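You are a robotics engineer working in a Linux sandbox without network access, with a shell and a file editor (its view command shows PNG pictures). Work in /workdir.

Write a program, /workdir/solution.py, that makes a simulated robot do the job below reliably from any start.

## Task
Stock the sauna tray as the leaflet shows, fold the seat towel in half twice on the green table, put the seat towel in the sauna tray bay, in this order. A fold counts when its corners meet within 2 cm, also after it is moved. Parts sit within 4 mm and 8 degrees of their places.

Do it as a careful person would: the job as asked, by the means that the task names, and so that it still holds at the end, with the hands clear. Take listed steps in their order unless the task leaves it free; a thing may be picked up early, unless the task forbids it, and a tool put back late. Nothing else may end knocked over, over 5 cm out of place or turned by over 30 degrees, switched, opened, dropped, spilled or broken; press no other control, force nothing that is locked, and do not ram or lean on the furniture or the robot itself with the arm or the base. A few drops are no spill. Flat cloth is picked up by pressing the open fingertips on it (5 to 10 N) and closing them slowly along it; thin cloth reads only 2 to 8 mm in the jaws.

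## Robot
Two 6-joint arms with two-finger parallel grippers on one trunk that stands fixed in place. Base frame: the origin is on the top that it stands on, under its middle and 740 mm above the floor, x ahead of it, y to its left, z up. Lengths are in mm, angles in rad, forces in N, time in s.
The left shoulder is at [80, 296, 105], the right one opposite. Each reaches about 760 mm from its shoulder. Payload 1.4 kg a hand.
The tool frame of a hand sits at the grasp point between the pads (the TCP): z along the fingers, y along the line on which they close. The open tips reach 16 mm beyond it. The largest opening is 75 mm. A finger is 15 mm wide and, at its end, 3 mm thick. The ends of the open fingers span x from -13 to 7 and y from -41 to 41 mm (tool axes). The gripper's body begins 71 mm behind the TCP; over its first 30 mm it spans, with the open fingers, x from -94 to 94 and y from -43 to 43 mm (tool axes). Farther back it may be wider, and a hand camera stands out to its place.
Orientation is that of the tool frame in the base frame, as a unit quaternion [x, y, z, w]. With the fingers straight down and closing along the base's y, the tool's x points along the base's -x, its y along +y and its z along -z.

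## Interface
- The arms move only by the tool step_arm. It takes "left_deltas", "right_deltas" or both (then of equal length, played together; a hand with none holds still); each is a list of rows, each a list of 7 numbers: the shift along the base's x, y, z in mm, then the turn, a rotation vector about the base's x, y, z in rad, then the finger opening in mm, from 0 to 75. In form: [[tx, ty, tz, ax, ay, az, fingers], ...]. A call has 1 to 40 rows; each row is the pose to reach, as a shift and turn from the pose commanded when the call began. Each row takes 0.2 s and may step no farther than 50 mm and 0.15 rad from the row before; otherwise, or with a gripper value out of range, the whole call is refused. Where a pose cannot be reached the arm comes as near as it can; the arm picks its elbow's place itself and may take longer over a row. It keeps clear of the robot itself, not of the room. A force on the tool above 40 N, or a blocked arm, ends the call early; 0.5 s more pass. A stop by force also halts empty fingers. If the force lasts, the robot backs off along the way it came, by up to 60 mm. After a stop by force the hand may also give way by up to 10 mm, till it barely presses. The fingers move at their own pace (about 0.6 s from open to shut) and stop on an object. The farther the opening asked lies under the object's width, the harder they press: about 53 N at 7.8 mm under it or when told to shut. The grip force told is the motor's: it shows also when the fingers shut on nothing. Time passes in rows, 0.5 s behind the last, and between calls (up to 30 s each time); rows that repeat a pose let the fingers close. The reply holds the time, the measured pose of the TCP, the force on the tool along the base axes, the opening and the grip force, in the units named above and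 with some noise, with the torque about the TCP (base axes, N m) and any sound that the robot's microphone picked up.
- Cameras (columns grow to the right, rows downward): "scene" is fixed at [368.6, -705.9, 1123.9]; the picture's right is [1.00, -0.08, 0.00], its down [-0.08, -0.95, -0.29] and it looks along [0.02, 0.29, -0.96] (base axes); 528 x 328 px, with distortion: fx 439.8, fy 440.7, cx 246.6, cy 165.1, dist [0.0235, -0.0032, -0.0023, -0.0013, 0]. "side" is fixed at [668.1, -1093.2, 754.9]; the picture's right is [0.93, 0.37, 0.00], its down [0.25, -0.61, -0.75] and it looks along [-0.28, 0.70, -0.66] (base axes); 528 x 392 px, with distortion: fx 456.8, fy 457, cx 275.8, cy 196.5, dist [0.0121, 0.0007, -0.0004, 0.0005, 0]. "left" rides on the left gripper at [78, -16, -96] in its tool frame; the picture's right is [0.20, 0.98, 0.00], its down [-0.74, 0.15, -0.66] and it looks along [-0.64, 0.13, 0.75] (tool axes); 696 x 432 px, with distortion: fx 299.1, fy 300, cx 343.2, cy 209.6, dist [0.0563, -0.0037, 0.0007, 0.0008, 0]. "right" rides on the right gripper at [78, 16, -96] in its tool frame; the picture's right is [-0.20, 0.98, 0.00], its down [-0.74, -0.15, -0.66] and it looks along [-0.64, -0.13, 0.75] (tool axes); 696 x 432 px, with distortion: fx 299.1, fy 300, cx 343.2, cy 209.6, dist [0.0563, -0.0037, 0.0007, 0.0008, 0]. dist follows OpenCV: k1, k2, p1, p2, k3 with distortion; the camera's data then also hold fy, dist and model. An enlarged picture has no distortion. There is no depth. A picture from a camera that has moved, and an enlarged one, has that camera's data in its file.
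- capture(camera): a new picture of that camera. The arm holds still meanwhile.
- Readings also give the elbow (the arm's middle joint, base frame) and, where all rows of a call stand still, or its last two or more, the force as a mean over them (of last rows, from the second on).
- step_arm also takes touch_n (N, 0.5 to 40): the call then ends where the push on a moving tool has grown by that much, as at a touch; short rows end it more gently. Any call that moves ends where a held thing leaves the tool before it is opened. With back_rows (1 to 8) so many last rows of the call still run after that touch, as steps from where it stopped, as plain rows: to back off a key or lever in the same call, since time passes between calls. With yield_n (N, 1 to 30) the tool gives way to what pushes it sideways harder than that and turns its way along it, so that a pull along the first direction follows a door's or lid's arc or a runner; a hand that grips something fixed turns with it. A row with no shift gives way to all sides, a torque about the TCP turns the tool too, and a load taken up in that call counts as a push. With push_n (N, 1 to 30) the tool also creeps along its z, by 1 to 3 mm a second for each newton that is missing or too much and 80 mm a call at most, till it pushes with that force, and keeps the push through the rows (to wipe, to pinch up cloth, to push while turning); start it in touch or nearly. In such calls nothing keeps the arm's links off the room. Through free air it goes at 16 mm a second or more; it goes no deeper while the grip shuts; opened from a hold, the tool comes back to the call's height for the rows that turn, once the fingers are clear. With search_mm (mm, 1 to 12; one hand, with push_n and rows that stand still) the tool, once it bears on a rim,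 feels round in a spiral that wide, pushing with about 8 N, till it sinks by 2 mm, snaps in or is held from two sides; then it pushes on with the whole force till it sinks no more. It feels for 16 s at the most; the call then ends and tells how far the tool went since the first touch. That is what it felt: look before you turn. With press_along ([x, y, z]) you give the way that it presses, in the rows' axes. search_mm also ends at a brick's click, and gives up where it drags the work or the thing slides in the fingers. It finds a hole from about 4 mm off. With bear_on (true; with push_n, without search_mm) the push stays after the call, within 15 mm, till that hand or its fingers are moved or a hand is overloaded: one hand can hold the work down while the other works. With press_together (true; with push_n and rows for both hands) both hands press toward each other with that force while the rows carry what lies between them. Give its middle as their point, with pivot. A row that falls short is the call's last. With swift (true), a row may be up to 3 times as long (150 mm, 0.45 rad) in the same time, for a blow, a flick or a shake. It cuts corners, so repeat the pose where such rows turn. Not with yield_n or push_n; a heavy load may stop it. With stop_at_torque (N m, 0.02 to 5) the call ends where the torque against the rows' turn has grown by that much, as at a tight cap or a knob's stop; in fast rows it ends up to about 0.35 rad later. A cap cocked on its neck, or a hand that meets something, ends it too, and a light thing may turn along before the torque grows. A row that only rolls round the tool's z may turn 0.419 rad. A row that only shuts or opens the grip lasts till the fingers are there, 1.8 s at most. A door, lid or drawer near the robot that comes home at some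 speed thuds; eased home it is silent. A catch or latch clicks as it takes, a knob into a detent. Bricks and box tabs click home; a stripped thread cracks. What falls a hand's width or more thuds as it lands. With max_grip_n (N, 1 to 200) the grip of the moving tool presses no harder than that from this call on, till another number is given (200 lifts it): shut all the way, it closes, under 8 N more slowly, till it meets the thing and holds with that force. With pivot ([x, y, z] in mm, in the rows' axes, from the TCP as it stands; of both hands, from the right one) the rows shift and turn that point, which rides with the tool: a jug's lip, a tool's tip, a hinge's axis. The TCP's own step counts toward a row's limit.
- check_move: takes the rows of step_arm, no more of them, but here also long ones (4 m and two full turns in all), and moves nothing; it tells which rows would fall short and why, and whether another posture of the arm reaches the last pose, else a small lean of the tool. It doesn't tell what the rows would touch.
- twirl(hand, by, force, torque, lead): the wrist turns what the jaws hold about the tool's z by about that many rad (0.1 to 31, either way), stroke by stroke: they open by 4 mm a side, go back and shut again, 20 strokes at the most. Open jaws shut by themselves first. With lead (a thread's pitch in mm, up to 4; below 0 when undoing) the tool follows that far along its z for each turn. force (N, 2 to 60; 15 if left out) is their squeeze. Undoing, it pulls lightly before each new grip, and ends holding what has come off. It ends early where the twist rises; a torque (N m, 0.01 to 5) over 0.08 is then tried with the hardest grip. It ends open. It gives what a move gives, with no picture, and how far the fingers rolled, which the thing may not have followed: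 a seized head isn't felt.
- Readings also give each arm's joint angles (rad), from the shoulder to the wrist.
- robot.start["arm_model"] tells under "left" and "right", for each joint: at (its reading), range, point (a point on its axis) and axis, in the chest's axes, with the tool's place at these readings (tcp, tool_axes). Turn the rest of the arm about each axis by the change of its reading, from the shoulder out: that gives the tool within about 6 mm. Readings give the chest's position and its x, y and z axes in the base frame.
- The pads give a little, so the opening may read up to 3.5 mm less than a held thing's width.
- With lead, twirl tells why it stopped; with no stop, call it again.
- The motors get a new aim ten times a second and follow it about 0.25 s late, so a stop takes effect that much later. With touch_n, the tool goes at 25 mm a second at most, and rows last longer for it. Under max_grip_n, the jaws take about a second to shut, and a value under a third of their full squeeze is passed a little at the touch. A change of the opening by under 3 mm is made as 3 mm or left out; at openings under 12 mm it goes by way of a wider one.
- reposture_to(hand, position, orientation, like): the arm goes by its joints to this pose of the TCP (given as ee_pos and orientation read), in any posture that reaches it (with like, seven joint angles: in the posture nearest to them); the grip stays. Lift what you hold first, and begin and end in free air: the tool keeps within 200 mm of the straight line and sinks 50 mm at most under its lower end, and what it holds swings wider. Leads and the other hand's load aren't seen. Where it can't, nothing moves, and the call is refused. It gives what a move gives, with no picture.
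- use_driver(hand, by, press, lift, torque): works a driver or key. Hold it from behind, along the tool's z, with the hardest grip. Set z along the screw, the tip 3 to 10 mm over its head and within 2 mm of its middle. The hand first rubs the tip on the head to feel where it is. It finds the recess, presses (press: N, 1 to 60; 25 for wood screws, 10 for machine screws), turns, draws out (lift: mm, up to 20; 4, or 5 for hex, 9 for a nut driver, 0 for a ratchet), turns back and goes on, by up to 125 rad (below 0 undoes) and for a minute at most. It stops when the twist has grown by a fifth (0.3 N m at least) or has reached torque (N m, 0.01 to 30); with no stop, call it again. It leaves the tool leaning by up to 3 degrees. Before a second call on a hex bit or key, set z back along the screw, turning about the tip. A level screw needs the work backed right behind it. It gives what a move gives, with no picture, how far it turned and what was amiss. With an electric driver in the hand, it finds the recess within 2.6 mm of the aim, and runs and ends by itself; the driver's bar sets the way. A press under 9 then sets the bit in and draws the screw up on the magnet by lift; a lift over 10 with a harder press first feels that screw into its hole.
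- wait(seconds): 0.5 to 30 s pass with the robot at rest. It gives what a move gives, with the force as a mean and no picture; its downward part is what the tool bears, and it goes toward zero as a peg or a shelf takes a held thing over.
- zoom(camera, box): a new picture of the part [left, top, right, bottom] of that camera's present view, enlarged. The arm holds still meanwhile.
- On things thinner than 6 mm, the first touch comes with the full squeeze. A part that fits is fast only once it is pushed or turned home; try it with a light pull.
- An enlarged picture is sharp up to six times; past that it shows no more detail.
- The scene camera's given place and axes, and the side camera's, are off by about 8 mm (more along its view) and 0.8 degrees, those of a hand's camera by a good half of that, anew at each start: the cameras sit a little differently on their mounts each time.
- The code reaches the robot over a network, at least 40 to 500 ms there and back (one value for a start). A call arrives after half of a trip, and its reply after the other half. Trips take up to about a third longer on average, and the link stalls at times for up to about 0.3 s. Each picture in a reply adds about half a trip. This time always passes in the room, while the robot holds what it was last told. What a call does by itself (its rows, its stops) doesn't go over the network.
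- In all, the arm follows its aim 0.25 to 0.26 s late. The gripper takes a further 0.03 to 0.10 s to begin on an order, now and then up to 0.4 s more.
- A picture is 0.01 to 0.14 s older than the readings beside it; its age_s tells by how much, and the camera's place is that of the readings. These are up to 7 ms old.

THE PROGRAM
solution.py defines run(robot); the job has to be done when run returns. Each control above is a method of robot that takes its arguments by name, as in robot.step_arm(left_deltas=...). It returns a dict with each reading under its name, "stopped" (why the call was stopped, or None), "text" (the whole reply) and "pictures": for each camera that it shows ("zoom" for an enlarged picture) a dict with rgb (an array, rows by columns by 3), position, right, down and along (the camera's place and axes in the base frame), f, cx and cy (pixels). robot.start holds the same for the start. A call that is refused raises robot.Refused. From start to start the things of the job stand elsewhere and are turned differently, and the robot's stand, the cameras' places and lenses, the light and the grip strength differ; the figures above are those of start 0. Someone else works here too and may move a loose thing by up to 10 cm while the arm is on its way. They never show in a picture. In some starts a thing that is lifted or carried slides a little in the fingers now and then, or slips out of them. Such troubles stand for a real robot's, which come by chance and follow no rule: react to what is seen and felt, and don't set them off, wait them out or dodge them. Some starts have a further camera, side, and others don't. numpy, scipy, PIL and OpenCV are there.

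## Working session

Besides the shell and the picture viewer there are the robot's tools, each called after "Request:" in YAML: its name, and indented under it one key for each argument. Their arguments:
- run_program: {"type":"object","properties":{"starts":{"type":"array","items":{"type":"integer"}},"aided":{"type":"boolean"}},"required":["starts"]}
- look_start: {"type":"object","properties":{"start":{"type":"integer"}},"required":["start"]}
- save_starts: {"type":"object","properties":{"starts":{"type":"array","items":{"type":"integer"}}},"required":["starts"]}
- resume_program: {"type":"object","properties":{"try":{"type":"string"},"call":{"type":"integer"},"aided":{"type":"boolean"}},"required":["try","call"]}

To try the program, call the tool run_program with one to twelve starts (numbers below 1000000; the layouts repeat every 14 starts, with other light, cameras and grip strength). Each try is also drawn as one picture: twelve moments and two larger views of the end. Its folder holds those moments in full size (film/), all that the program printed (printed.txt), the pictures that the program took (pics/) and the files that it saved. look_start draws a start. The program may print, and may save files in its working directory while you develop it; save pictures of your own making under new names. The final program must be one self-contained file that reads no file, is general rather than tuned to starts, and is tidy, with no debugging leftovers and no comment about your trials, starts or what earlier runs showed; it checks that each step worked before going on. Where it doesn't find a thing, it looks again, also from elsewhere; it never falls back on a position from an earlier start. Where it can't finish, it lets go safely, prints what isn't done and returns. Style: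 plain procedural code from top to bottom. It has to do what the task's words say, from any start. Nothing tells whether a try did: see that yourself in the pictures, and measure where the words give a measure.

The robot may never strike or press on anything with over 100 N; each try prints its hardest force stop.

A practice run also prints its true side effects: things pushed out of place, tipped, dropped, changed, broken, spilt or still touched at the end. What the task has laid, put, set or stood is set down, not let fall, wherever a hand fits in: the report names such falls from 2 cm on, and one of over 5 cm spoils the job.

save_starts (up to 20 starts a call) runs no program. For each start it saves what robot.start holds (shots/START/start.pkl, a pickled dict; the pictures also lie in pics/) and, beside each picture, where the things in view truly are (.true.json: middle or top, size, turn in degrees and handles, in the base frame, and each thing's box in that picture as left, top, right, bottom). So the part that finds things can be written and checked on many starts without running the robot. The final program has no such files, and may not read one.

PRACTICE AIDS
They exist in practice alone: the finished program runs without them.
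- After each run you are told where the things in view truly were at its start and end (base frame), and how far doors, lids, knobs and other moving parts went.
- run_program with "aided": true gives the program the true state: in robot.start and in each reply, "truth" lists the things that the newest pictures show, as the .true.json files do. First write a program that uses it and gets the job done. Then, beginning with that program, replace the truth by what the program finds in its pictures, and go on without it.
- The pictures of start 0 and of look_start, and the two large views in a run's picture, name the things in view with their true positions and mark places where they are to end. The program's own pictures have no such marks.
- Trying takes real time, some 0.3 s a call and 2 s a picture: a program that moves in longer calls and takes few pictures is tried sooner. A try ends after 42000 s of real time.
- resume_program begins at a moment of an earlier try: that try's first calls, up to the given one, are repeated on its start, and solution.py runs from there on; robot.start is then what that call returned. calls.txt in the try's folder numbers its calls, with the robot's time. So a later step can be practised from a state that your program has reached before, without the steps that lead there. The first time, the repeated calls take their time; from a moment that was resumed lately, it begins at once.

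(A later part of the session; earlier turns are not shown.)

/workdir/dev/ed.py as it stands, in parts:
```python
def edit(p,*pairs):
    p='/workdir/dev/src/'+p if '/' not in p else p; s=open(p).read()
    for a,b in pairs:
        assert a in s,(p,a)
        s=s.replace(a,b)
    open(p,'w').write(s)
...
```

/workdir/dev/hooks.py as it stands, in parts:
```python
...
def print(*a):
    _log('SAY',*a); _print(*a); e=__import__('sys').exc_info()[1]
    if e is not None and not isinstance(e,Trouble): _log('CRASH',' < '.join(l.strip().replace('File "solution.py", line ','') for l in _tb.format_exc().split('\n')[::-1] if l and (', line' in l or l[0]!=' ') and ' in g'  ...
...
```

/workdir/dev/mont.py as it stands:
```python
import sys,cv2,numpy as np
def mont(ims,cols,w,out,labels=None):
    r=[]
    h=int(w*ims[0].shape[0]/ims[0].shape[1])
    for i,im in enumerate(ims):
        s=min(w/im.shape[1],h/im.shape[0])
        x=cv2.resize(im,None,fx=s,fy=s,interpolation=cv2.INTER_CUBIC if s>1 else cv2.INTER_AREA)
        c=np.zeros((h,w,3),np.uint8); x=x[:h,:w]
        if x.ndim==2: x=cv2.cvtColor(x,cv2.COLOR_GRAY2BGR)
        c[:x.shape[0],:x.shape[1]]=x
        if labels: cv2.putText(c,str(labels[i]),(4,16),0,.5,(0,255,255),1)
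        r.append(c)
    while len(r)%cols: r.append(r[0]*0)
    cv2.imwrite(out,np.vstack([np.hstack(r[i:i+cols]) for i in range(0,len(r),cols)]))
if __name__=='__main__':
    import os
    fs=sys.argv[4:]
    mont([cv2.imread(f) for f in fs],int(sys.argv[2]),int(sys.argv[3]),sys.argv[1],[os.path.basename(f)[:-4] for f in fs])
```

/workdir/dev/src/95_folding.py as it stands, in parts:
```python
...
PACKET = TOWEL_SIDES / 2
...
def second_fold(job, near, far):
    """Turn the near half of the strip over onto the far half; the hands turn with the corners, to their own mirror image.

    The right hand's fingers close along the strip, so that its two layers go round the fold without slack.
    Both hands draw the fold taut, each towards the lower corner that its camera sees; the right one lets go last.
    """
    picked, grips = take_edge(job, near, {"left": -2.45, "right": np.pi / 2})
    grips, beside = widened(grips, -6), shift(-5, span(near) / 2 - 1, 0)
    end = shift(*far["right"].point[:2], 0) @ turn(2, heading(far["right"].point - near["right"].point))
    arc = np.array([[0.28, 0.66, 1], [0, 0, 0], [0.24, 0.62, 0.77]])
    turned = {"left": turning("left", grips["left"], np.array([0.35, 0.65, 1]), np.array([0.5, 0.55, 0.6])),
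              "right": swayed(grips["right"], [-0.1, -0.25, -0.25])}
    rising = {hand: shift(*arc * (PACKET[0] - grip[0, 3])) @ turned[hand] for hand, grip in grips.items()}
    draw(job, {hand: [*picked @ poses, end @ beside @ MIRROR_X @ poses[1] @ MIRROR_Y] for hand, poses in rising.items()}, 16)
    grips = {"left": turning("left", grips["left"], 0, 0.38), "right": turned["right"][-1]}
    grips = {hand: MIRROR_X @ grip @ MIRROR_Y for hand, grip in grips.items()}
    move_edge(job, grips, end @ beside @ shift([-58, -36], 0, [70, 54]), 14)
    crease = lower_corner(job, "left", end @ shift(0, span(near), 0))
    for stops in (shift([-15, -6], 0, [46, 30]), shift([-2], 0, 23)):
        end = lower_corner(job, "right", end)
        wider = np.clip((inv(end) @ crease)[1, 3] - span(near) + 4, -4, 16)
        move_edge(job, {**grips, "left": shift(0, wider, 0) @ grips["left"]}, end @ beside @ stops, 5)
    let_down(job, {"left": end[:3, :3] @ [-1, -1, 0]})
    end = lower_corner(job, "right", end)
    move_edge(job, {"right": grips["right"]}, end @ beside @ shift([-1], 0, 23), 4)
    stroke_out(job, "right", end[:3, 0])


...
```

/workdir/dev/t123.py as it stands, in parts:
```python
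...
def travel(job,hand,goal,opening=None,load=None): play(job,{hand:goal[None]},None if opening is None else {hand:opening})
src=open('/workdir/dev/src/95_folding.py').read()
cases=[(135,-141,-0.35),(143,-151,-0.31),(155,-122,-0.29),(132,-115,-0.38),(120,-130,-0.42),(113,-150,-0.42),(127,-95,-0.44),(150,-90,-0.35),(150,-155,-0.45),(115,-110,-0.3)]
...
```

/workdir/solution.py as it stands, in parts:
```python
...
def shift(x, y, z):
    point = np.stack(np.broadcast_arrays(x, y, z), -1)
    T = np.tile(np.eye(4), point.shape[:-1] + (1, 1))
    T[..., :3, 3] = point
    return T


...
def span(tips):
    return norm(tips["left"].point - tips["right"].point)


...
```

Request:
run_program:
  starts: [339,333,343,342,340,328,324,325,326,329]

```text
start 339: the program ran to its end; ended at 1052 s after 572 calls; force stops 0; side effects: none; picture: runs/106_start339/film.png
truly, at the start (base frame, mm): tar shampoo bottle middle [389.0, -237.0, 57.0], turned 175.0 degrees; lotion bottle middle [214.0, -383.0, 52.0], turned 178.0 degrees; birch scent bottle middle [288.0, -411.0, 49.0], turned -101.0 degrees; sauna honey bottle middle [158.0, -332.0, 40.0], turned 169.0 degrees; tar soap bar middle [381.0, -367.0, 35.0], turned 99.0 degrees; sauna sand timer middle [453.0, -283.0, 9.0], turned -45.0 degrees; nail brush middle [314.0, -304.0, 43.0], turned -63.0 degrees; pumice stone middle [256.0, -505.0, 38.0], turned 50.0 degrees; seat towel middle [253.0, -141.0, 22.0], its own corners [[225.0, -122.0, 3.0], [132.0, -112.0, 5.0], [191.0, -238.0, 6.0], [366.0, -44.0, 3.0]], 27% lying open; sauna tray bay top [541.0, -463.0, 5.0], turned -45.0 degrees; sauna tray middle [502.0, -502.0, 15.0], turned -45.0 degrees
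truly, at the end (base frame, mm): tar shampoo bottle middle [467.0, -676.0, 63.0], turned -165.0 degrees; lotion bottle middle [331.0, -539.0, 58.0], turned 149.0 degrees; birch scent bottle middle [422.0, -631.0, 55.0], turned 4.0 degrees; sauna honey bottle middle [376.0, -584.0, 46.0], turned 4.0 degrees; tar soap bar middle [506.0, -627.0, 41.0], turned 135.0 degrees; sauna sand timer middle [459.0, -581.0, 71.0], turned -45.0 degrees; nail brush middle [418.0, -540.0, 49.0], turned -45.0 degrees; pumice stone middle [373.0, -496.0, 44.0], turned 136.0 degrees; seat towel middle [529.0, -458.0, 18.0], its own corners [[546.0, -582.0, 19.0], [543.0, -583.0, 13.0], [531.0, -579.0, 9.0], [532.0, -579.0, 27.0]], 27% lying open; green table top [375.0, -191.0, 0.0], turned -45.0 degrees; sauna tray bay top [541.0, -463.0, 5.0], turned -45.0 degrees
Trying again: the tar bottle slipped in the fingers.
span 201/191 | l -2.6 -0.2 w 0.0 g 4.3 6.1 | r -1.2 4.8 w -1.0 g 4.3 6.1 | r -0.7 -1.1 w 0.1 g 4.3 6.1 | r 1.0 1.5 w -1.4 g 44.2 6.1
The tray is stocked, and the folded towel lies in its bay.

start 333: the program ran to its end; ended at 909 s after 480 calls; force stops 0; side effects: none; picture: runs/106_start333/film.png
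truly, at the start (base frame, mm): tar shampoo bottle middle [280.0, -460.0, 57.0], turned -133.0 degrees; lotion bottle middle [419.0, -204.0, 52.0], turned -52.0 degrees; birch scent bottle middle [304.0, -328.0, 49.0], turned 95.0 degrees; sauna honey bottle middle [175.0, -342.0, 40.0], turned 51.0 degrees; tar soap bar middle [350.0, -264.0, 35.0], turned -135.0 degrees; sauna sand timer middle [374.0, -346.0, 9.0], turned -49.0 degrees; nail brush middle [199.0, -427.0, 43.0], turned -88.0 degrees; pumice stone middle [234.0, -389.0, 38.0], turned -64.0 degrees; seat towel middle [276.0, -142.0, 21.0], its own corners [[243.0, -131.0, 3.0], [152.0, -144.0, 4.0], [249.0, -253.0, 4.0], [352.0, -19.0, 3.0]], 28% lying open; green table top [375.0, -191.0, 0.0], turned -45.0 degrees; sauna tray bay top [541.0, -463.0, 5.0], turned -45.0 degrees; sauna tray middle [502.0, -502.0, 15.0], turned -45.0 degrees
truly, at the end (base frame, mm): tar shampoo bottle middle [466.0, -675.0, 63.0], turned -149.0 degrees; lotion bottle middle [332.0, -538.0, 58.0], turned -84.0 degrees; birch scent bottle middle [421.0, -629.0, 55.0], turned -107.0 degrees; sauna honey bottle middle [377.0, -585.0, 46.0], turned -40.0 degrees; tar soap bar middle [505.0, -629.0, 41.0], turned 135.0 degrees; sauna sand timer middle [459.0, -581.0, 71.0], turned -45.0 degrees; nail brush middle [418.0, -540.0, 49.0], turned -45.0 degrees; pumice stone middle [372.0, -496.0, 44.0], turned -45.0 degrees; seat towel middle [527.0, -454.0, 18.0], its own corners [[545.0, -580.0, 19.0], [541.0, -581.0, 14.0], [535.0, -574.0, 9.0], [533.0, -576.0, 30.0]], 26% lying open; green table top [375.0, -191.0, 0.0], turned -45.0 degrees; sauna tray bay top [541.0, -463.0, 5.0], turned -45.0 degrees
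Trying again: the birch bottle slipped in the fingers.
span 195/189 | l -16.1 0.3 w 0.0 g 4.4 6.1 | r -17.6 -5.8 w 10.1 g 4.4 6.1 | r 0.6 1.2 w 8.9 g 4.4 6.1 | r 0.3 -0.8 w 9.7 g 43.9 6.1
The tray is stocked, and the folded towel lies in its bay.

start 343: the program ran to its end; ended at 846 s after 460 calls; force stops 0; side effects: none; picture: runs/106_start343/film.png
truly, at the start (base frame, mm): tar shampoo bottle middle [359.0, -279.0, 57.0], turned 29.0 degrees; lotion bottle middle [349.0, -385.0, 52.0], turned -66.0 degrees; birch scent bottle middle [234.0, -344.0, 49.0], turned -147.0 degrees; sauna honey bottle middle [148.0, -348.0, 40.0], turned -157.0 degrees; tar soap bar middle [287.0, -465.0, 35.0], turned 36.0 degrees; sauna sand timer middle [446.0, -292.0, 9.0], turned -32.0 degrees; nail brush middle [223.0, -458.0, 43.0], turned 60.0 degrees; pumice stone middle [261.0, -387.0, 38.0], turned 59.0 degrees; seat towel middle [279.0, -169.0, 21.0], its own corners [[249.0, -160.0, 3.0], [154.0, -158.0, 5.0], [246.0, -286.0, 5.0], [402.0, -49.0, 3.0]], 30% lying open; green table top [375.0, -191.0, 0.0], turned -45.0 degrees; sauna tray bay top [541.0, -463.0, 5.0], turned -45.0 degrees; sauna tray middle [502.0, -502.0, 15.0], turned -45.0 degrees
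truly, at the end (base frame, mm): tar shampoo bottle middle [466.0, -675.0, 63.0], turned -2.0 degrees; lotion bottle middle [332.0, -538.0, 58.0], turned -98.0 degrees; birch scent bottle middle [422.0, -631.0, 55.0], turned 17.0 degrees; sauna honey bottle middle [377.0, -586.0, 46.0], turned 111.0 degrees; tar soap bar middle [505.0, -627.0, 41.0], turned -45.0 degrees; sauna sand timer middle [459.0, -582.0, 71.0], turned -46.0 degrees; nail brush middle [418.0, -542.0, 49.0], turned -45.0 degrees; pumice stone middle [373.0, -497.0, 44.0], turned 136.0 degrees; seat towel middle [528.0, -454.0, 18.0], its own corners [[528.0, -580.0, 20.0], [528.0, -583.0, 12.0], [517.0, -573.0, 9.0], [521.0, -572.0, 35.0]], 26% lying open; green table top [375.0, -191.0, 0.0], turned -45.0 degrees; sauna tray bay top [541.0, -463.0, 5.0], turned -45.0 degrees
span 200/189 | l -9.6 -3.6 w 0.0 g 4.5 6.2 | r -8.1 -6.4 w 6.8 g 4.5 6.2 | r -0.1 -0.6 w 7.4 g 4.5 6.2 | r 0.4 -1.0 w 8.3 g 44.5 6.2
The tray is stocked, and the folded towel lies in its bay.

start 342: the program ran to its end; ended at 1132 s after 582 calls; force stops 0; side effects: none; picture: runs/106_start342/film.png
truly, at the start (base frame, mm): tar shampoo bottle middle [371.0, -255.0, 57.0], turned -62.0 degrees; lotion bottle middle [395.0, -372.0, 52.0], turned 45.0 degrees; birch scent bottle middle [248.0, -354.0, 49.0], turned -20.0 degrees; sauna honey bottle middle [198.0, -441.0, 40.0], turned 47.0 degrees; tar soap bar middle [298.0, -384.0, 35.0], turned 28.0 degrees; sauna sand timer middle [476.0, -253.0, 9.0], turned -35.0 degrees; nail brush middle [330.0, -333.0, 43.0], turned -30.0 degrees; pumice stone middle [159.0, -283.0, 38.0], turned -147.0 degrees; seat towel middle [230.0,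 -108.0, 20.0], its own corners [[192.0, -101.0, 3.0], [103.0, -118.0, 4.0], [221.0, -235.0, 4.0], [339.0, 27.0, 3.0]], 32% lying open; green table top [375.0, -191.0, 0.0], turned -45.0 degrees; sauna tray bay top [541.0, -463.0, 5.0], turned -45.0 degrees; sauna tray middle [502.0, -502.0, 15.0], turned -45.0 degrees; leaflet middle [778.0, -270.0, 133.0], turned -44.0 degrees
truly, at the end (base frame, mm): tar shampoo bottle middle [465.0, -675.0, 63.0], turned -107.0 degrees; lotion bottle middle [331.0, -538.0, 58.0], turned 5.0 degrees; birch scent bottle middle [420.0, -630.0, 55.0], turned 40.0 degrees; sauna honey bottle middle [376.0, -584.0, 46.0], turned -60.0 degrees; tar soap bar middle [505.0, -628.0, 41.0], turned -45.0 degrees; sauna sand timer middle [459.0, -581.0, 71.0], turned -45.0 degrees; nail brush middle [417.0, -540.0, 49.0], turned -45.0 degrees; pumice stone middle [373.0, -497.0, 44.0], turned -44.0 degrees; seat towel middle [530.0, -456.0, 18.0], its own corners [[532.0, -585.0, 17.0], [532.0, -582.0, 12.0], [521.0, -575.0, 9.0], [524.0, -577.0, 28.0]], 26% lying open; green table top [375.0, -191.0, 0.0], turned -45.0 degrees; sauna tray bay top [541.0, -463.0, 5.0], turned -45.0 degrees
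Trying again: the soap slipped in the fingers.
Trying again: the honey bottle is no longer where it was.
span 198/178 | l -25.8 14.7 w 0.0 g 4.4 5.9 | r -17.2 -4.5 w 23.3 g 4.4 5.9 | r -0.5 1.2 w 22.1 g 4.4 5.9 | r -0.8 -3.2 w 25.4 g 43.6 5.9
The tray is stocked, and the folded towel lies in its bay.

start 340: the program ran to its end; ended at 967 s after 480 calls; force stops 0; side effects: none; picture: runs/106_start340/film.png
truly, at the start (base frame, mm): tar shampoo bottle middle [276.0, -354.0, 57.0], turned 41.0 degrees; lotion bottle middle [181.0, -398.0, 52.0], turned 44.0 degrees; birch scent bottle middle [251.0, -510.0, 49.0], turned -149.0 degrees; sauna honey bottle middle [205.0, -336.0, 40.0], turned -26.0 degrees; tar soap bar middle [345.0, -394.0, 35.0], turned 67.0 degrees; sauna sand timer middle [434.0, -319.0, 9.0], turned -55.0 degrees; nail brush middle [361.0, -245.0, 43.0], turned -32.0 degrees; pumice stone middle [414.0, -196.0, 38.0], turned -63.0 degrees; seat towel middle [245.0, -123.0, 20.0], its own corners [[211.0, -122.0, 3.0], [119.0, -150.0, 8.0], [253.0, -246.0, 3.0], [328.0, 33.0, 3.0]], 31% lying open; green table top [375.0, -191.0, 0.0], turned -45.0 degrees; sauna tray bay top [541.0, -463.0, 5.0], turned -45.0 degrees; sauna tray middle [502.0, -502.0, 15.0], turned -45.0 degrees; leaflet middle [789.0, -281.0, 133.0], turned -49.0 degrees
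truly, at the end (base frame, mm): tar shampoo bottle middle [465.0, -675.0, 63.0], turned 55.0 degrees; lotion bottle middle [330.0, -537.0, 58.0], turned 57.0 degrees; birch scent bottle middle [422.0, -628.0, 55.0], turned 165.0 degrees; sauna honey bottle middle [378.0, -585.0, 46.0], turned 153.0 degrees; tar soap bar middle [505.0, -629.0, 41.0], turned 135.0 degrees; sauna sand timer middle [459.0, -580.0, 71.0], turned -45.0 degrees; nail brush middle [417.0, -541.0, 49.0], turned -45.0 degrees; pumice stone middle [372.0, -496.0, 44.0], turned 135.0 degrees; seat towel middle [527.0, -455.0, 18.0], its own corners [[540.0, -581.0, 20.0], [534.0, -583.0, 14.0], [531.0, -575.0, 9.0], [530.0, -575.0, 28.0]], 26% lying open; green table top [375.0, -191.0, 0.0], turned -45.0 degrees; sauna tray bay top [541.0, -463.0, 5.0], turned -45.0 degrees
span 198/191 | l -17.5 3.7 w 0.0 g 4.5 6.3 | r -13.6 -3.5 w 11.2 g 4.5 6.3 | r 0.2 -0.6 w 11.8 g 4.5 6.3 | r 0.4 -0.8 w 12.6 g 44.1 6.3
The tray is stocked, and the folded towel lies in its bay.

start 328: the program ran to its end; ended at 1415 s after 714 calls; force stops 0; side effects: none; picture: runs/106_start328/film.png
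truly, at the start (base frame, mm): tar shampoo bottle middle [371.0, -255.0, 57.0], turned -62.0 degrees; lotion bottle middle [395.0, -372.0, 52.0], turned 45.0 degrees; birch scent bottle middle [248.0, -354.0, 49.0], turned -20.0 degrees; sauna honey bottle middle [198.0, -441.0, 40.0], turned 47.0 degrees; tar soap bar middle [298.0, -384.0, 35.0], turned 28.0 degrees; sauna sand timer middle [476.0, -253.0, 9.0], turned -35.0 degrees; nail brush middle [330.0, -333.0, 43.0], turned -30.0 degrees; pumice stone middle [159.0, -283.0, 38.0], turned -147.0 degrees; seat towel middle [230.0, -108.0, 20.0], its own corners [[192.0, -101.0, 3.0], [103.0, -118.0, 4.0], [221.0, -235.0, 4.0], [339.0, 27.0, 3.0]], 32% lying open; green table top [375.0, -191.0, 0.0], turned -45.0 degrees; sauna tray bay top [541.0, -463.0, 5.0], turned -45.0 degrees; sauna tray middle [502.0, -502.0, 15.0], turned -45.0 degrees; leaflet middle [778.0, -270.0, 133.0], turned -44.0 degrees
truly, at the end (base frame, mm): tar shampoo bottle middle [454.0, -690.0, 63.0], turned 113.0 degrees; lotion bottle middle [328.0, -542.0, 58.0], turned 14.0 degrees; birch scent bottle middle [411.0, -641.0, 55.0], turned -12.0 degrees; sauna honey bottle middle [370.0, -593.0, 46.0], turned 101.0 degrees; tar soap bar middle [495.0, -644.0, 41.0], turned -49.0 degrees; sauna sand timer middle [453.0, -594.0, 71.0], turned -49.0 degrees; nail brush middle [415.0, -550.0, 49.0], turned -49.0 degrees; pumice stone middle [373.0, -503.0, 44.0], turned 131.0 degrees; seat towel middle [534.0, -477.0, 18.0], its own corners [[531.0, -605.0, 20.0], [539.0, -604.0, 12.0], [528.0, -595.0, 9.0], [524.0, -598.0, 29.0]], 26% lying open; green table top [375.0, -191.0, 0.0], turned -45.0 degrees; sauna tray bay top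 [544.0, -483.0, 5.0], turned -49.0 degrees
Trying again: the tar bottle slipped in the fingers.
Trying again: the hand has no way to take the tar bottle where it was.
Trying again: the right arm fell short of its goal.
Trying again: the hand has no way to take the tar bottle where it was.
Trying again: the hand has no way to take the tar bottle where it was.
Trying again: the hand has no way to take the tar bottle where it was.
Trying again: the hand has no way to take the tar bottle where it was.
Trying again: the hand has no way to take the tar bottle where it was.
span 193/178 | l -30.3 18.1 w 0.0 g 4.4 6.2 | r -16.1 0.1 w 22.0 g 4.4 6.2 | r 1.3 0.9 w 21.1 g 4.4 6.2 | r -2.0 -3.1 w 24.3 g 44.4 6.2
The tray is stocked, and the folded towel lies in its bay.

start 324: the program ran to its end; ended at 868 s after 468 calls; force stops 0; side effects: none; picture: runs/106_start324/film.png
truly, at the start (base frame, mm): tar shampoo bottle middle [453.0, -198.0, 57.0], turned -25.0 degrees; lotion bottle middle [154.0, -330.0, 52.0], turned 131.0 degrees; birch scent bottle middle [250.0, -316.0, 49.0], turned -47.0 degrees; sauna honey bottle middle [179.0, -428.0, 40.0], turned -138.0 degrees; tar soap bar middle [300.0, -375.0, 35.0], turned 103.0 degrees; sauna sand timer middle [482.0, -267.0, 9.0], turned -44.0 degrees; nail brush middle [354.0, -253.0, 43.0], turned -136.0 degrees; pumice stone middle [242.0, -461.0, 38.0], turned 78.0 degrees; seat towel middle [217.0, -139.0, 21.0], its own corners [[182.0, -137.0, 3.0], [99.0, -172.0, 3.0], [236.0, -263.0, 3.0], [270.0, 8.0, 3.0]], 29% lying open; green table top [375.0, -191.0, 0.0], turned -45.0 degrees; sauna tray bay top [541.0, -463.0, 5.0], turned -45.0 degrees; sauna tray middle [502.0, -502.0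, 15.0], turned -45.0 degrees
truly, at the end (base frame, mm): tar shampoo bottle middle [466.0, -676.0, 63.0], turned -40.0 degrees; lotion bottle middle [330.0, -536.0, 58.0], turned 39.0 degrees; birch scent bottle middle [420.0, -629.0, 55.0], turned 147.0 degrees; sauna honey bottle middle [378.0, -585.0, 46.0], turned 116.0 degrees; tar soap bar middle [505.0, -627.0, 41.0], turned 135.0 degrees; sauna sand timer middle [459.0, -583.0, 71.0], turned -45.0 degrees; nail brush middle [418.0, -542.0, 49.0], turned -45.0 degrees; pumice stone middle [373.0, -496.0, 44.0], turned 135.0 degrees; seat towel middle [533.0, -463.0, 18.0], its own corners [[540.0, -589.0, 18.0], [538.0, -590.0, 9.0], [522.0, -582.0, 9.0], [530.0, -581.0, 29.0]], 27% lying open; green table top [375.0, -191.0, 0.0], turned -45.0 degrees; sauna tray bay top [541.0, -463.0, 5.0], turned -45.0 degrees
span 202/186 | l -19.0 7.2 w 0.0 g 4.3 6.2 | r -18.7 -2.1 w 13.3 g 4.3 6.2 | r 0.3 -1.1 w 14.4 g 4.3 6.2 | r -0.4 0.5 w 13.9 g 43.5 6.2
The tray is stocked, and the folded towel lies in its bay.

start 325: the program ran to its end; ended at 903 s after 499 calls; force stops 0; side effects: none; picture: runs/106_start325/film.png
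truly, at the start (base frame, mm): tar shampoo bottle middle [389.0, -237.0, 57.0], turned 175.0 degrees; lotion bottle middle [214.0, -383.0, 52.0], turned 178.0 degrees; birch scent bottle middle [288.0, -411.0, 49.0], turned -101.0 degrees; sauna honey bottle middle [158.0, -332.0, 40.0], turned 169.0 degrees; tar soap bar middle [381.0, -367.0, 35.0], turned 99.0 degrees; sauna sand timer middle [453.0, -283.0, 9.0], turned -45.0 degrees; nail brush middle [314.0, -304.0, 43.0], turned -63.0 degrees; pumice stone middle [256.0, -505.0, 38.0], turned 50.0 degrees; seat towel middle [253.0, -141.0, 22.0], its own corners [[225.0, -122.0, 3.0], [132.0, -112.0, 5.0], [191.0, -238.0, 6.0], [366.0, -44.0, 3.0]], 27% lying open; green table top [375.0, -191.0, 0.0], turned -45.0 degrees; sauna tray bay top [541.0, -463.0, 5.0], turned -45.0 degrees; sauna tray middle [502.0, -502.0, 15.0], turned -45.0 degrees
truly, at the end (base frame, mm): tar shampoo bottle middle [466.0, -675.0, 63.0], turned 129.0 degrees; lotion bottle middle [329.0, -538.0, 58.0], turned 162.0 degrees; birch scent bottle middle [422.0, -631.0, 55.0], turned 4.0 degrees; sauna honey bottle middle [376.0, -585.0, 46.0], turned 16.0 degrees; tar soap bar middle [506.0, -627.0, 41.0], turned 135.0 degrees; sauna sand timer middle [459.0, -583.0, 71.0], turned -45.0 degrees; nail brush middle [418.0, -542.0, 49.0], turned -45.0 degrees; pumice stone middle [373.0, -497.0, 44.0], turned 136.0 degrees; seat towel middle [531.0, -460.0, 18.0], its own corners [[545.0, -586.0, 18.0], [541.0, -587.0, 10.0], [527.0, -580.0, 9.0], [535.0, -580.0, 28.0]], 26% lying open; green table top [375.0, -191.0, 0.0], turned -45.0 degrees; sauna tray bay top [541.0, -463.0, 5.0], turned -45.0 degrees
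span 201/185 | l -17.3 6.1 w 0.0 g 4.2 6.1 | r -11.6 0.5 w 9.5 g 4.2 6.1 | r -0.9 -1.2 w 10.8 g 4.2 6.1 | r 0.5 -0.7 w 11.4 g 44.0 6.1
The tray is stocked, and the folded towel lies in its bay.

start 326: the program ran to its end; ended at 997 s after 515 calls; force stops 0; side effects: none; picture: runs/106_start326/film.png
truly, at the start (base frame, mm): tar shampoo bottle middle [276.0, -354.0, 57.0], turned 41.0 degrees; lotion bottle middle [181.0, -398.0, 52.0], turned 44.0 degrees; birch scent bottle middle [251.0, -510.0, 49.0], turned -149.0 degrees; sauna honey bottle middle [205.0, -336.0, 40.0], turned -26.0 degrees; tar soap bar middle [345.0, -394.0, 35.0], turned 67.0 degrees; sauna sand timer middle [434.0, -319.0, 9.0], turned -55.0 degrees; nail brush middle [361.0, -245.0, 43.0], turned -32.0 degrees; pumice stone middle [414.0, -196.0, 38.0], turned -63.0 degrees; seat towel middle [245.0, -123.0, 20.0], its own corners [[211.0, -122.0, 3.0], [119.0, -150.0, 8.0], [253.0, -246.0, 3.0], [328.0, 33.0, 3.0]], 31% lying open; green table top [375.0, -191.0, 0.0], turned -45.0 degrees; sauna tray bay top [541.0, -463.0, 5.0], turned -45.0 degrees; sauna tray middle [502.0, -502.0, 15.0], turned -45.0 degrees; leaflet middle [789.0, -281.0, 133.0], turned -49.0 degrees
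truly, at the end (base frame, mm): tar shampoo bottle middle [467.0, -677.0, 63.0], turned 54.0 degrees; lotion bottle middle [331.0, -538.0, 58.0], turned 45.0 degrees; birch scent bottle middle [421.0, -629.0, 55.0], turned 152.0 degrees; sauna honey bottle middle [376.0, -584.0, 46.0], turned -70.0 degrees; tar soap bar middle [506.0, -628.0, 41.0], turned 135.0 degrees; sauna sand timer middle [459.0, -581.0, 71.0], turned -45.0 degrees; nail brush middle [418.0, -542.0, 49.0], turned -46.0 degrees; pumice stone middle [373.0, -495.0, 44.0], turned 135.0 degrees; seat towel middle [532.0, -456.0, 18.0], its own corners [[536.0, -584.0, 18.0], [536.0, -582.0, 10.0], [524.0, -575.0, 9.0], [526.0, -576.0, 27.0]], 26% lying open; green table top [375.0, -191.0, 0.0], turned -45.0 degrees; sauna tray bay top [541.0, -463.0, 5.0], turned -45.0 degrees
Trying again: the hand did not get down to the honey bottle.
span 199/180 | l -25.3 10.6 w 0.0 g 4.6 6.1 | r -18.1 -4.9 w 19.4 g 4.6 6.1 | r -0.1 -0.4 w 19.8 g 4.6 6.1 | r -0.3 -0.6 w 20.5 g 44.1 6.1
The tray is stocked, and the folded towel lies in its bay.

start 329: the program ran to its end; ended at 931 s after 467 calls; force stops 0; side effects: none; picture: runs/106_start329/film.png
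truly, at the start (base frame, mm): tar shampoo bottle middle [359.0, -279.0, 57.0], turned 29.0 degrees; lotion bottle middle [349.0, -385.0, 52.0], turned -66.0 degrees; birch scent bottle middle [234.0, -344.0, 49.0], turned -147.0 degrees; sauna honey bottle middle [148.0, -348.0, 40.0], turned -157.0 degrees; tar soap bar middle [287.0, -465.0, 35.0], turned 36.0 degrees; sauna sand timer middle [446.0, -292.0, 9.0], turned -32.0 degrees; nail brush middle [223.0, -458.0, 43.0], turned 60.0 degrees; pumice stone middle [261.0, -387.0, 38.0], turned 59.0 degrees; seat towel middle [279.0, -169.0, 21.0], its own corners [[249.0, -160.0, 3.0], [154.0, -158.0, 5.0], [246.0, -286.0, 5.0], [402.0, -49.0, 3.0]], 30% lying open; green table top [375.0, -191.0, 0.0], turned -45.0 degrees; sauna tray bay top [541.0, -463.0, 5.0], turned -45.0 degrees; sauna tray middle [502.0, -502.0, 15.0], turned -45.0 degrees
truly, at the end (base frame, mm): tar shampoo bottle middle [465.0, -675.0, 63.0], turned 0.0 degrees; lotion bottle middle [332.0, -538.0, 58.0], turned -96.0 degrees; birch scent bottle middle [421.0, -629.0, 55.0], turned 106.0 degrees; sauna honey bottle middle [378.0, -585.0, 46.0], turned 114.0 degrees; tar soap bar middle [506.0, -627.0, 41.0], turned -45.0 degrees; sauna sand timer middle [459.0, -581.0, 71.0], turned -45.0 degrees; nail brush middle [418.0, -542.0, 49.0], turned -44.0 degrees; pumice stone middle [373.0, -497.0, 44.0], turned 136.0 degrees; seat towel middle [527.0, -449.0, 18.0], its own corners [[540.0, -574.0, 19.0], [533.0, -575.0, 14.0], [524.0, -568.0, 9.0], [526.0, -576.0, 25.0]], 26% lying open; green table top [375.0, -191.0, 0.0], turned -45.0 degrees; sauna tray bay top [541.0, -463.0, 5.0], turned -45.0 degrees
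span 198/190 | l -18.7 0.3 w 0.0 g 4.3 6.1 | r -11.5 0.1 w 4.2 g 4.3 6.1 | r 0.3 0.3 w 3.9 g 4.3 6.1 | r 0.0 -0.5 w 4.3 g 43.7 6.1
The tray is stocked, and the folded towel lies in its bay.
```

```bash
cd /workdir/dev; cat > spread2.py <<'E'
import numpy as np, itertools
D={339:[[546,-582,19],[543,-583,13],[531,-579,9],[532,-579,27]],
333:[[545,-580,19],[541,-581,14],[535,-574,9],[533,-576,30]],
343:[[528,-580,20],[528,-583,12],[517,-573,9],[521,-572,35]],
342:[[532,-585,17],[532,-582,12],[521,-575,9],[524,-577,28]],
340:[[540,-581,20],[534,-583,14],[531,-575,9],[530,-575,28]],
328:[[531,-605,20],[539,-604,12],[528,-595,9],[524,-598,29]],
324:[[540,-589,18],[538,-590,9],[522,-582,9],[530,-581,29]],
325:[[545,-586,18],[541,-587,10],[527,-580,9],[535,-580,28]],
326:[[536,-584,18],[536,-582,10],[524,-575,9],[526,-576,27]],
329:[[540,-574,19],[533,-575,14],[524,-568,9],[526,-576,25]]}
x=np.array([1,-1])/2**.5;y=np.array([1,1])/2**.5
def h(c): return max(np.linalg.norm((a-b)[:2]) for a,b in itertools.combinations(c,2))
if __name__=='__main__':
  for k,c in D.items():
    c=np.array(c,float); d=(c[0]+c[3]-c[1]-c[2])[:2]/2
    print(k,'%.1f  u %5.1f v %5.1f'%(h(c),d@x,d@y))
  for du in (-2,-1,0,1):
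    print(du,['%.1f/%.1f'%(np.mean(H),np.max(H)) for dv in (-3,-2,-1,0,1) for H in [[h(np.array(c,float)+np.outer([1,0,0,1],[*(du*x+dv*y),0])) for c in D.values()]]])
E
python spread2.py; python t194.py 106_start339 106_start333 106_start343 106_start342 106_start340 106_start328 106_start324 106_start325 106_start326 106_start329
```

```text
339 15.3  u   1.1 v   1.8
333 12.6  u   1.1 v   0.4
343 14.9  u   0.0 v   2.8
342 14.9  u   2.8 v  -0.7
340 11.7  u   1.1 v   2.5
328 16.2  u  -2.8 v  -5.7
324 19.3  u   2.8 v   4.2
325 19.0  u   3.9 v   4.6
326 15.0  u   1.8 v  -0.4
329 17.1  u   5.7 v   0.7
-2 ['14.9/19.3', '14.8/18.8', '14.8/18.4', '14.9/18.0', '15.0/18.0']
-1 ['15.0/18.4', '15.0/17.9', '15.0/18.0', '15.1/18.4', '15.3/18.8']
0 ['15.3/18.3', '15.3/18.6', '15.4/18.9', '15.6/19.3', '15.8/19.7']
1 ['15.8/19.3', '15.8/19.6', '15.9/19.9', '16.1/20.2', '16.3/20.6']
```

View /workdir/tmp/m.png

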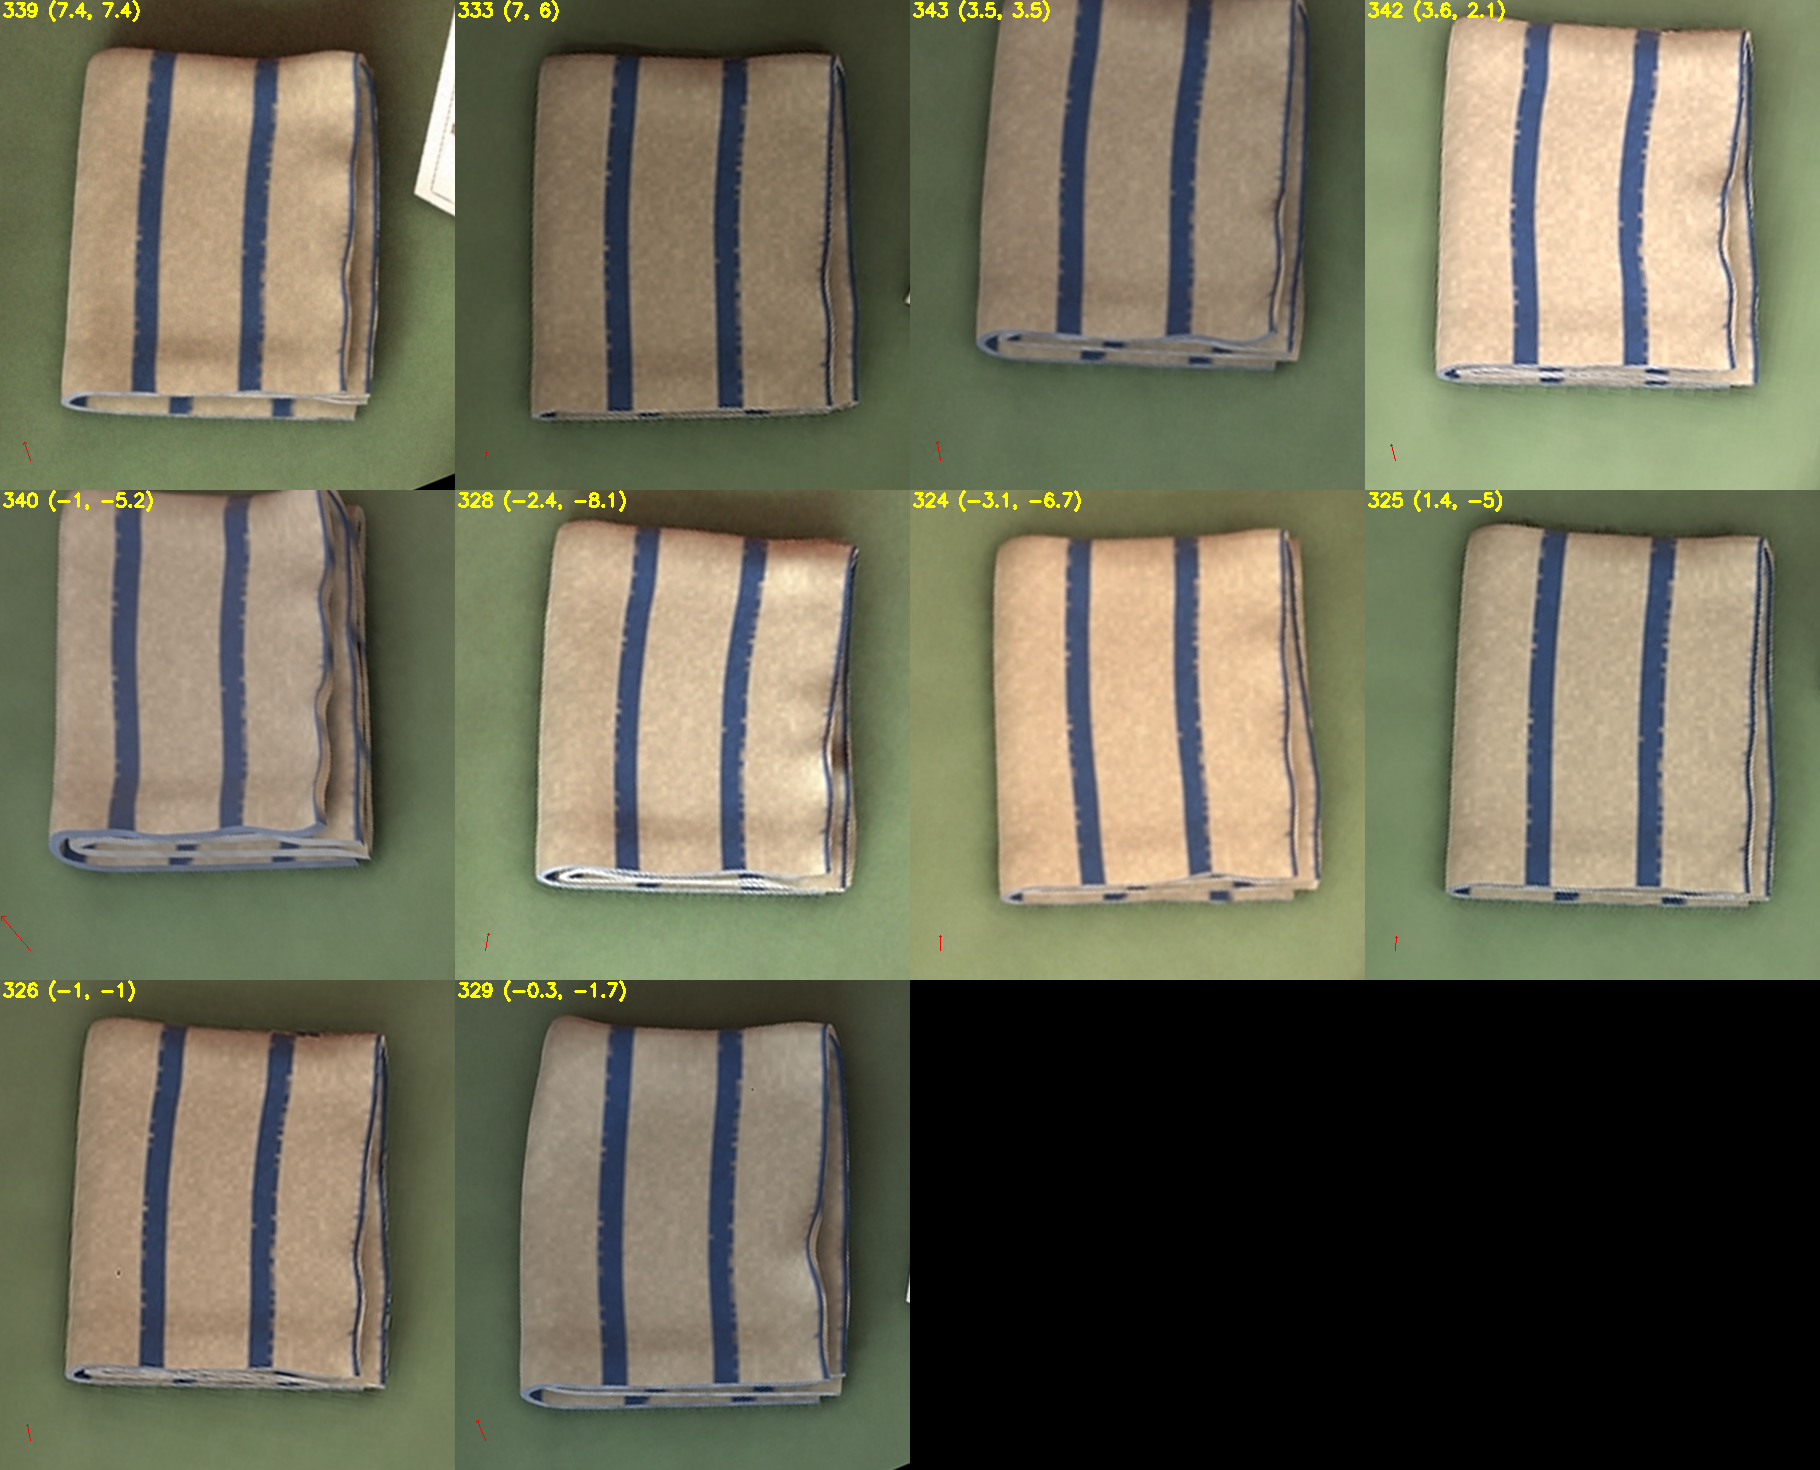

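View /workdir/runs/106_start328/film.png

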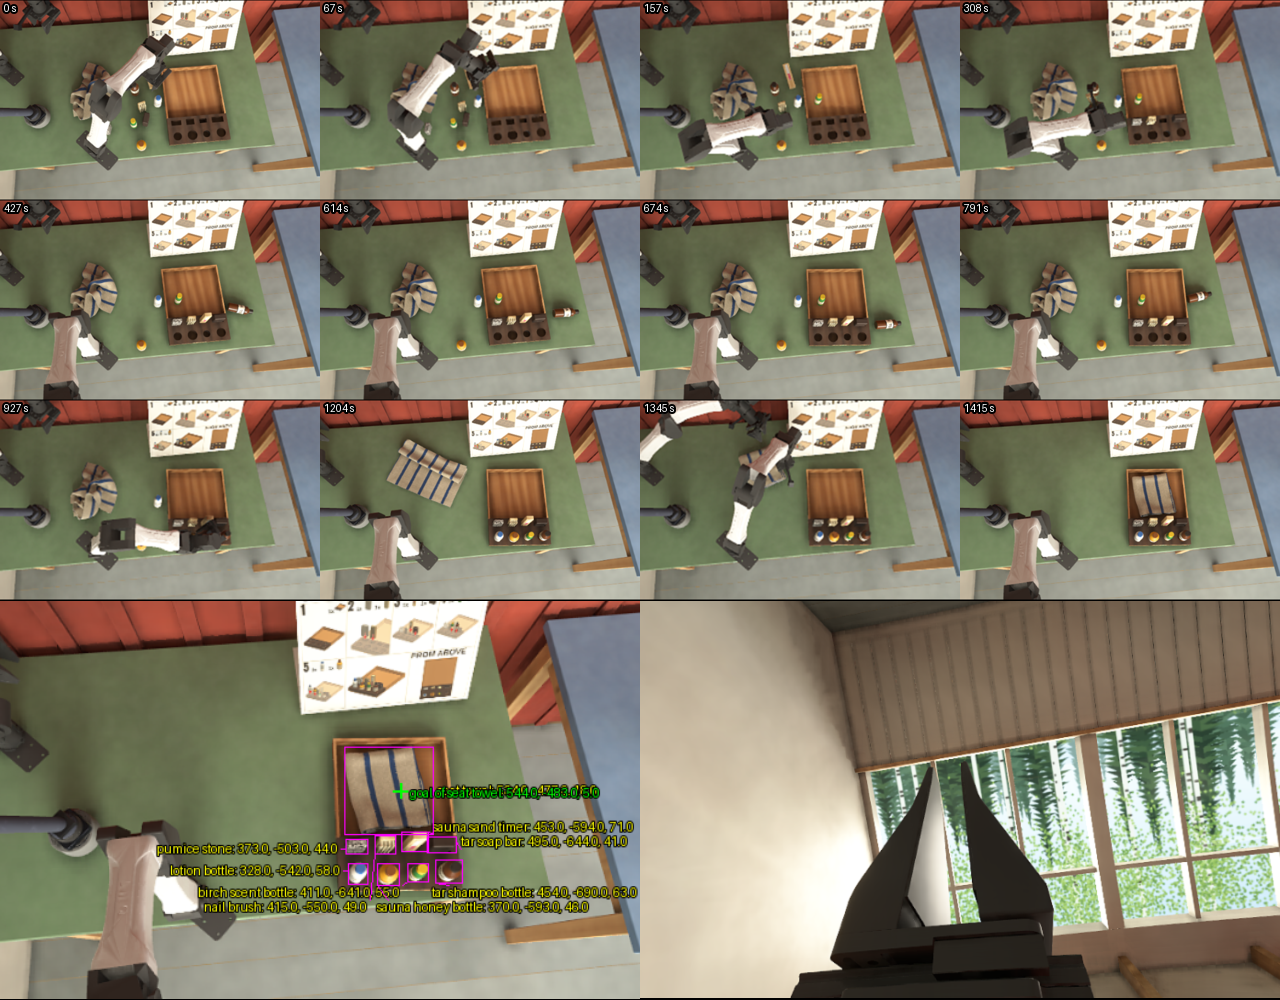

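```bash
cd /workdir/dev; python - <<'E'
from ed import *
edit('95_folding.py',
('''shift(-5, span(near) / 2 - 1, 0)''','''shift(-6, span(near) / 2 - 2, 0)'''),
('''end @ shift(0, span(near), 0))''','''end @ shift(-15, PACKET[1], 0))'''),
('''- span(near) + 4, -4, 16)''','''- span(near) + 2, -8, 26)'''))
E
cd /workdir; cat dev/src/*.py > solution.py; (cd dev; python names.py); python -c "import solution"; cp solution.py dev/final_107.py; cp -r dev/src dev/src_107; diff dev/final_105.py solution.py; grep -n "print(\|open(" solution.py
```

```text
unused ['run'] twice ['i'] lines 2745
2597,2599c2597,2599
< def lower_corner(job, end):
<     """A frame that stands about at the strip's far right corner, shifted to where the right hand's camera sees that."""
<     view = look(job, "right")
---
> def lower_corner(job, hand, end):
>     """A frame that stands about at a far corner of the strip, shifted to where the camera of the hand on that side sees it."""
>     view, outward = look(job, hand), {"left": [0.5, 1], "right": [1, -0.5]}[hand]
2602c2602
<     return end @ shift(*points[(points @ [1, -0.5]).argmax()], 0)
---
>     return end @ shift(*points[(points @ outward).argmax()], 0)
2609c2609
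<     Both hands draw the fold taut, towards the lower corner as the right one's camera sees it; that one lets go last.
---
>     Both hands draw the fold taut, each towards the lower corner that its camera sees; the right one lets go last.
2612c2612
<     grips, beside = widened(grips, -6), shift(-4, span(near) / 2 + 2, 0)
---
>     grips, beside = widened(grips, -6), shift(-6, span(near) / 2 - 2, 0)
2619c2619
<     grips = {"left": shift(0, 2, 0) @ turning("left", grips["left"], 0, 0.38), "right": turned["right"][-1]}
---
>     grips = {"left": turning("left", grips["left"], 0, 0.38), "right": turned["right"][-1]}
2621a2622
>     crease = lower_corner(job, "left", end @ shift(-15, PACKET[1], 0))
2623,2624c2624,2626
<         end = lower_corner(job, end)
<         move_edge(job, grips, end @ beside @ stops, 5)
---
>         end = lower_corner(job, "right", end)
>         wider = np.clip((inv(end) @ crease)[1, 3] - span(near) + 2, -8, 26)
>         move_edge(job, {**grips, "left": shift(0, wider, 0) @ grips["left"]}, end @ beside @ stops, 5)
2626c2628
<     end = lower_corner(job, end)
---
>     end = lower_corner(job, "right", end)
1949:            print(f"Trying again: {trouble}.")
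2511:            print(f"Trying again: {trouble}.")
2719:            print(f"Trying again: {trouble}.")
2732:    print(f"Stopped because {trouble}. Not done: {'; '.join(undone)}.")
2743:        print("The tray is stocked, and the folded towel lies in its bay.")
```

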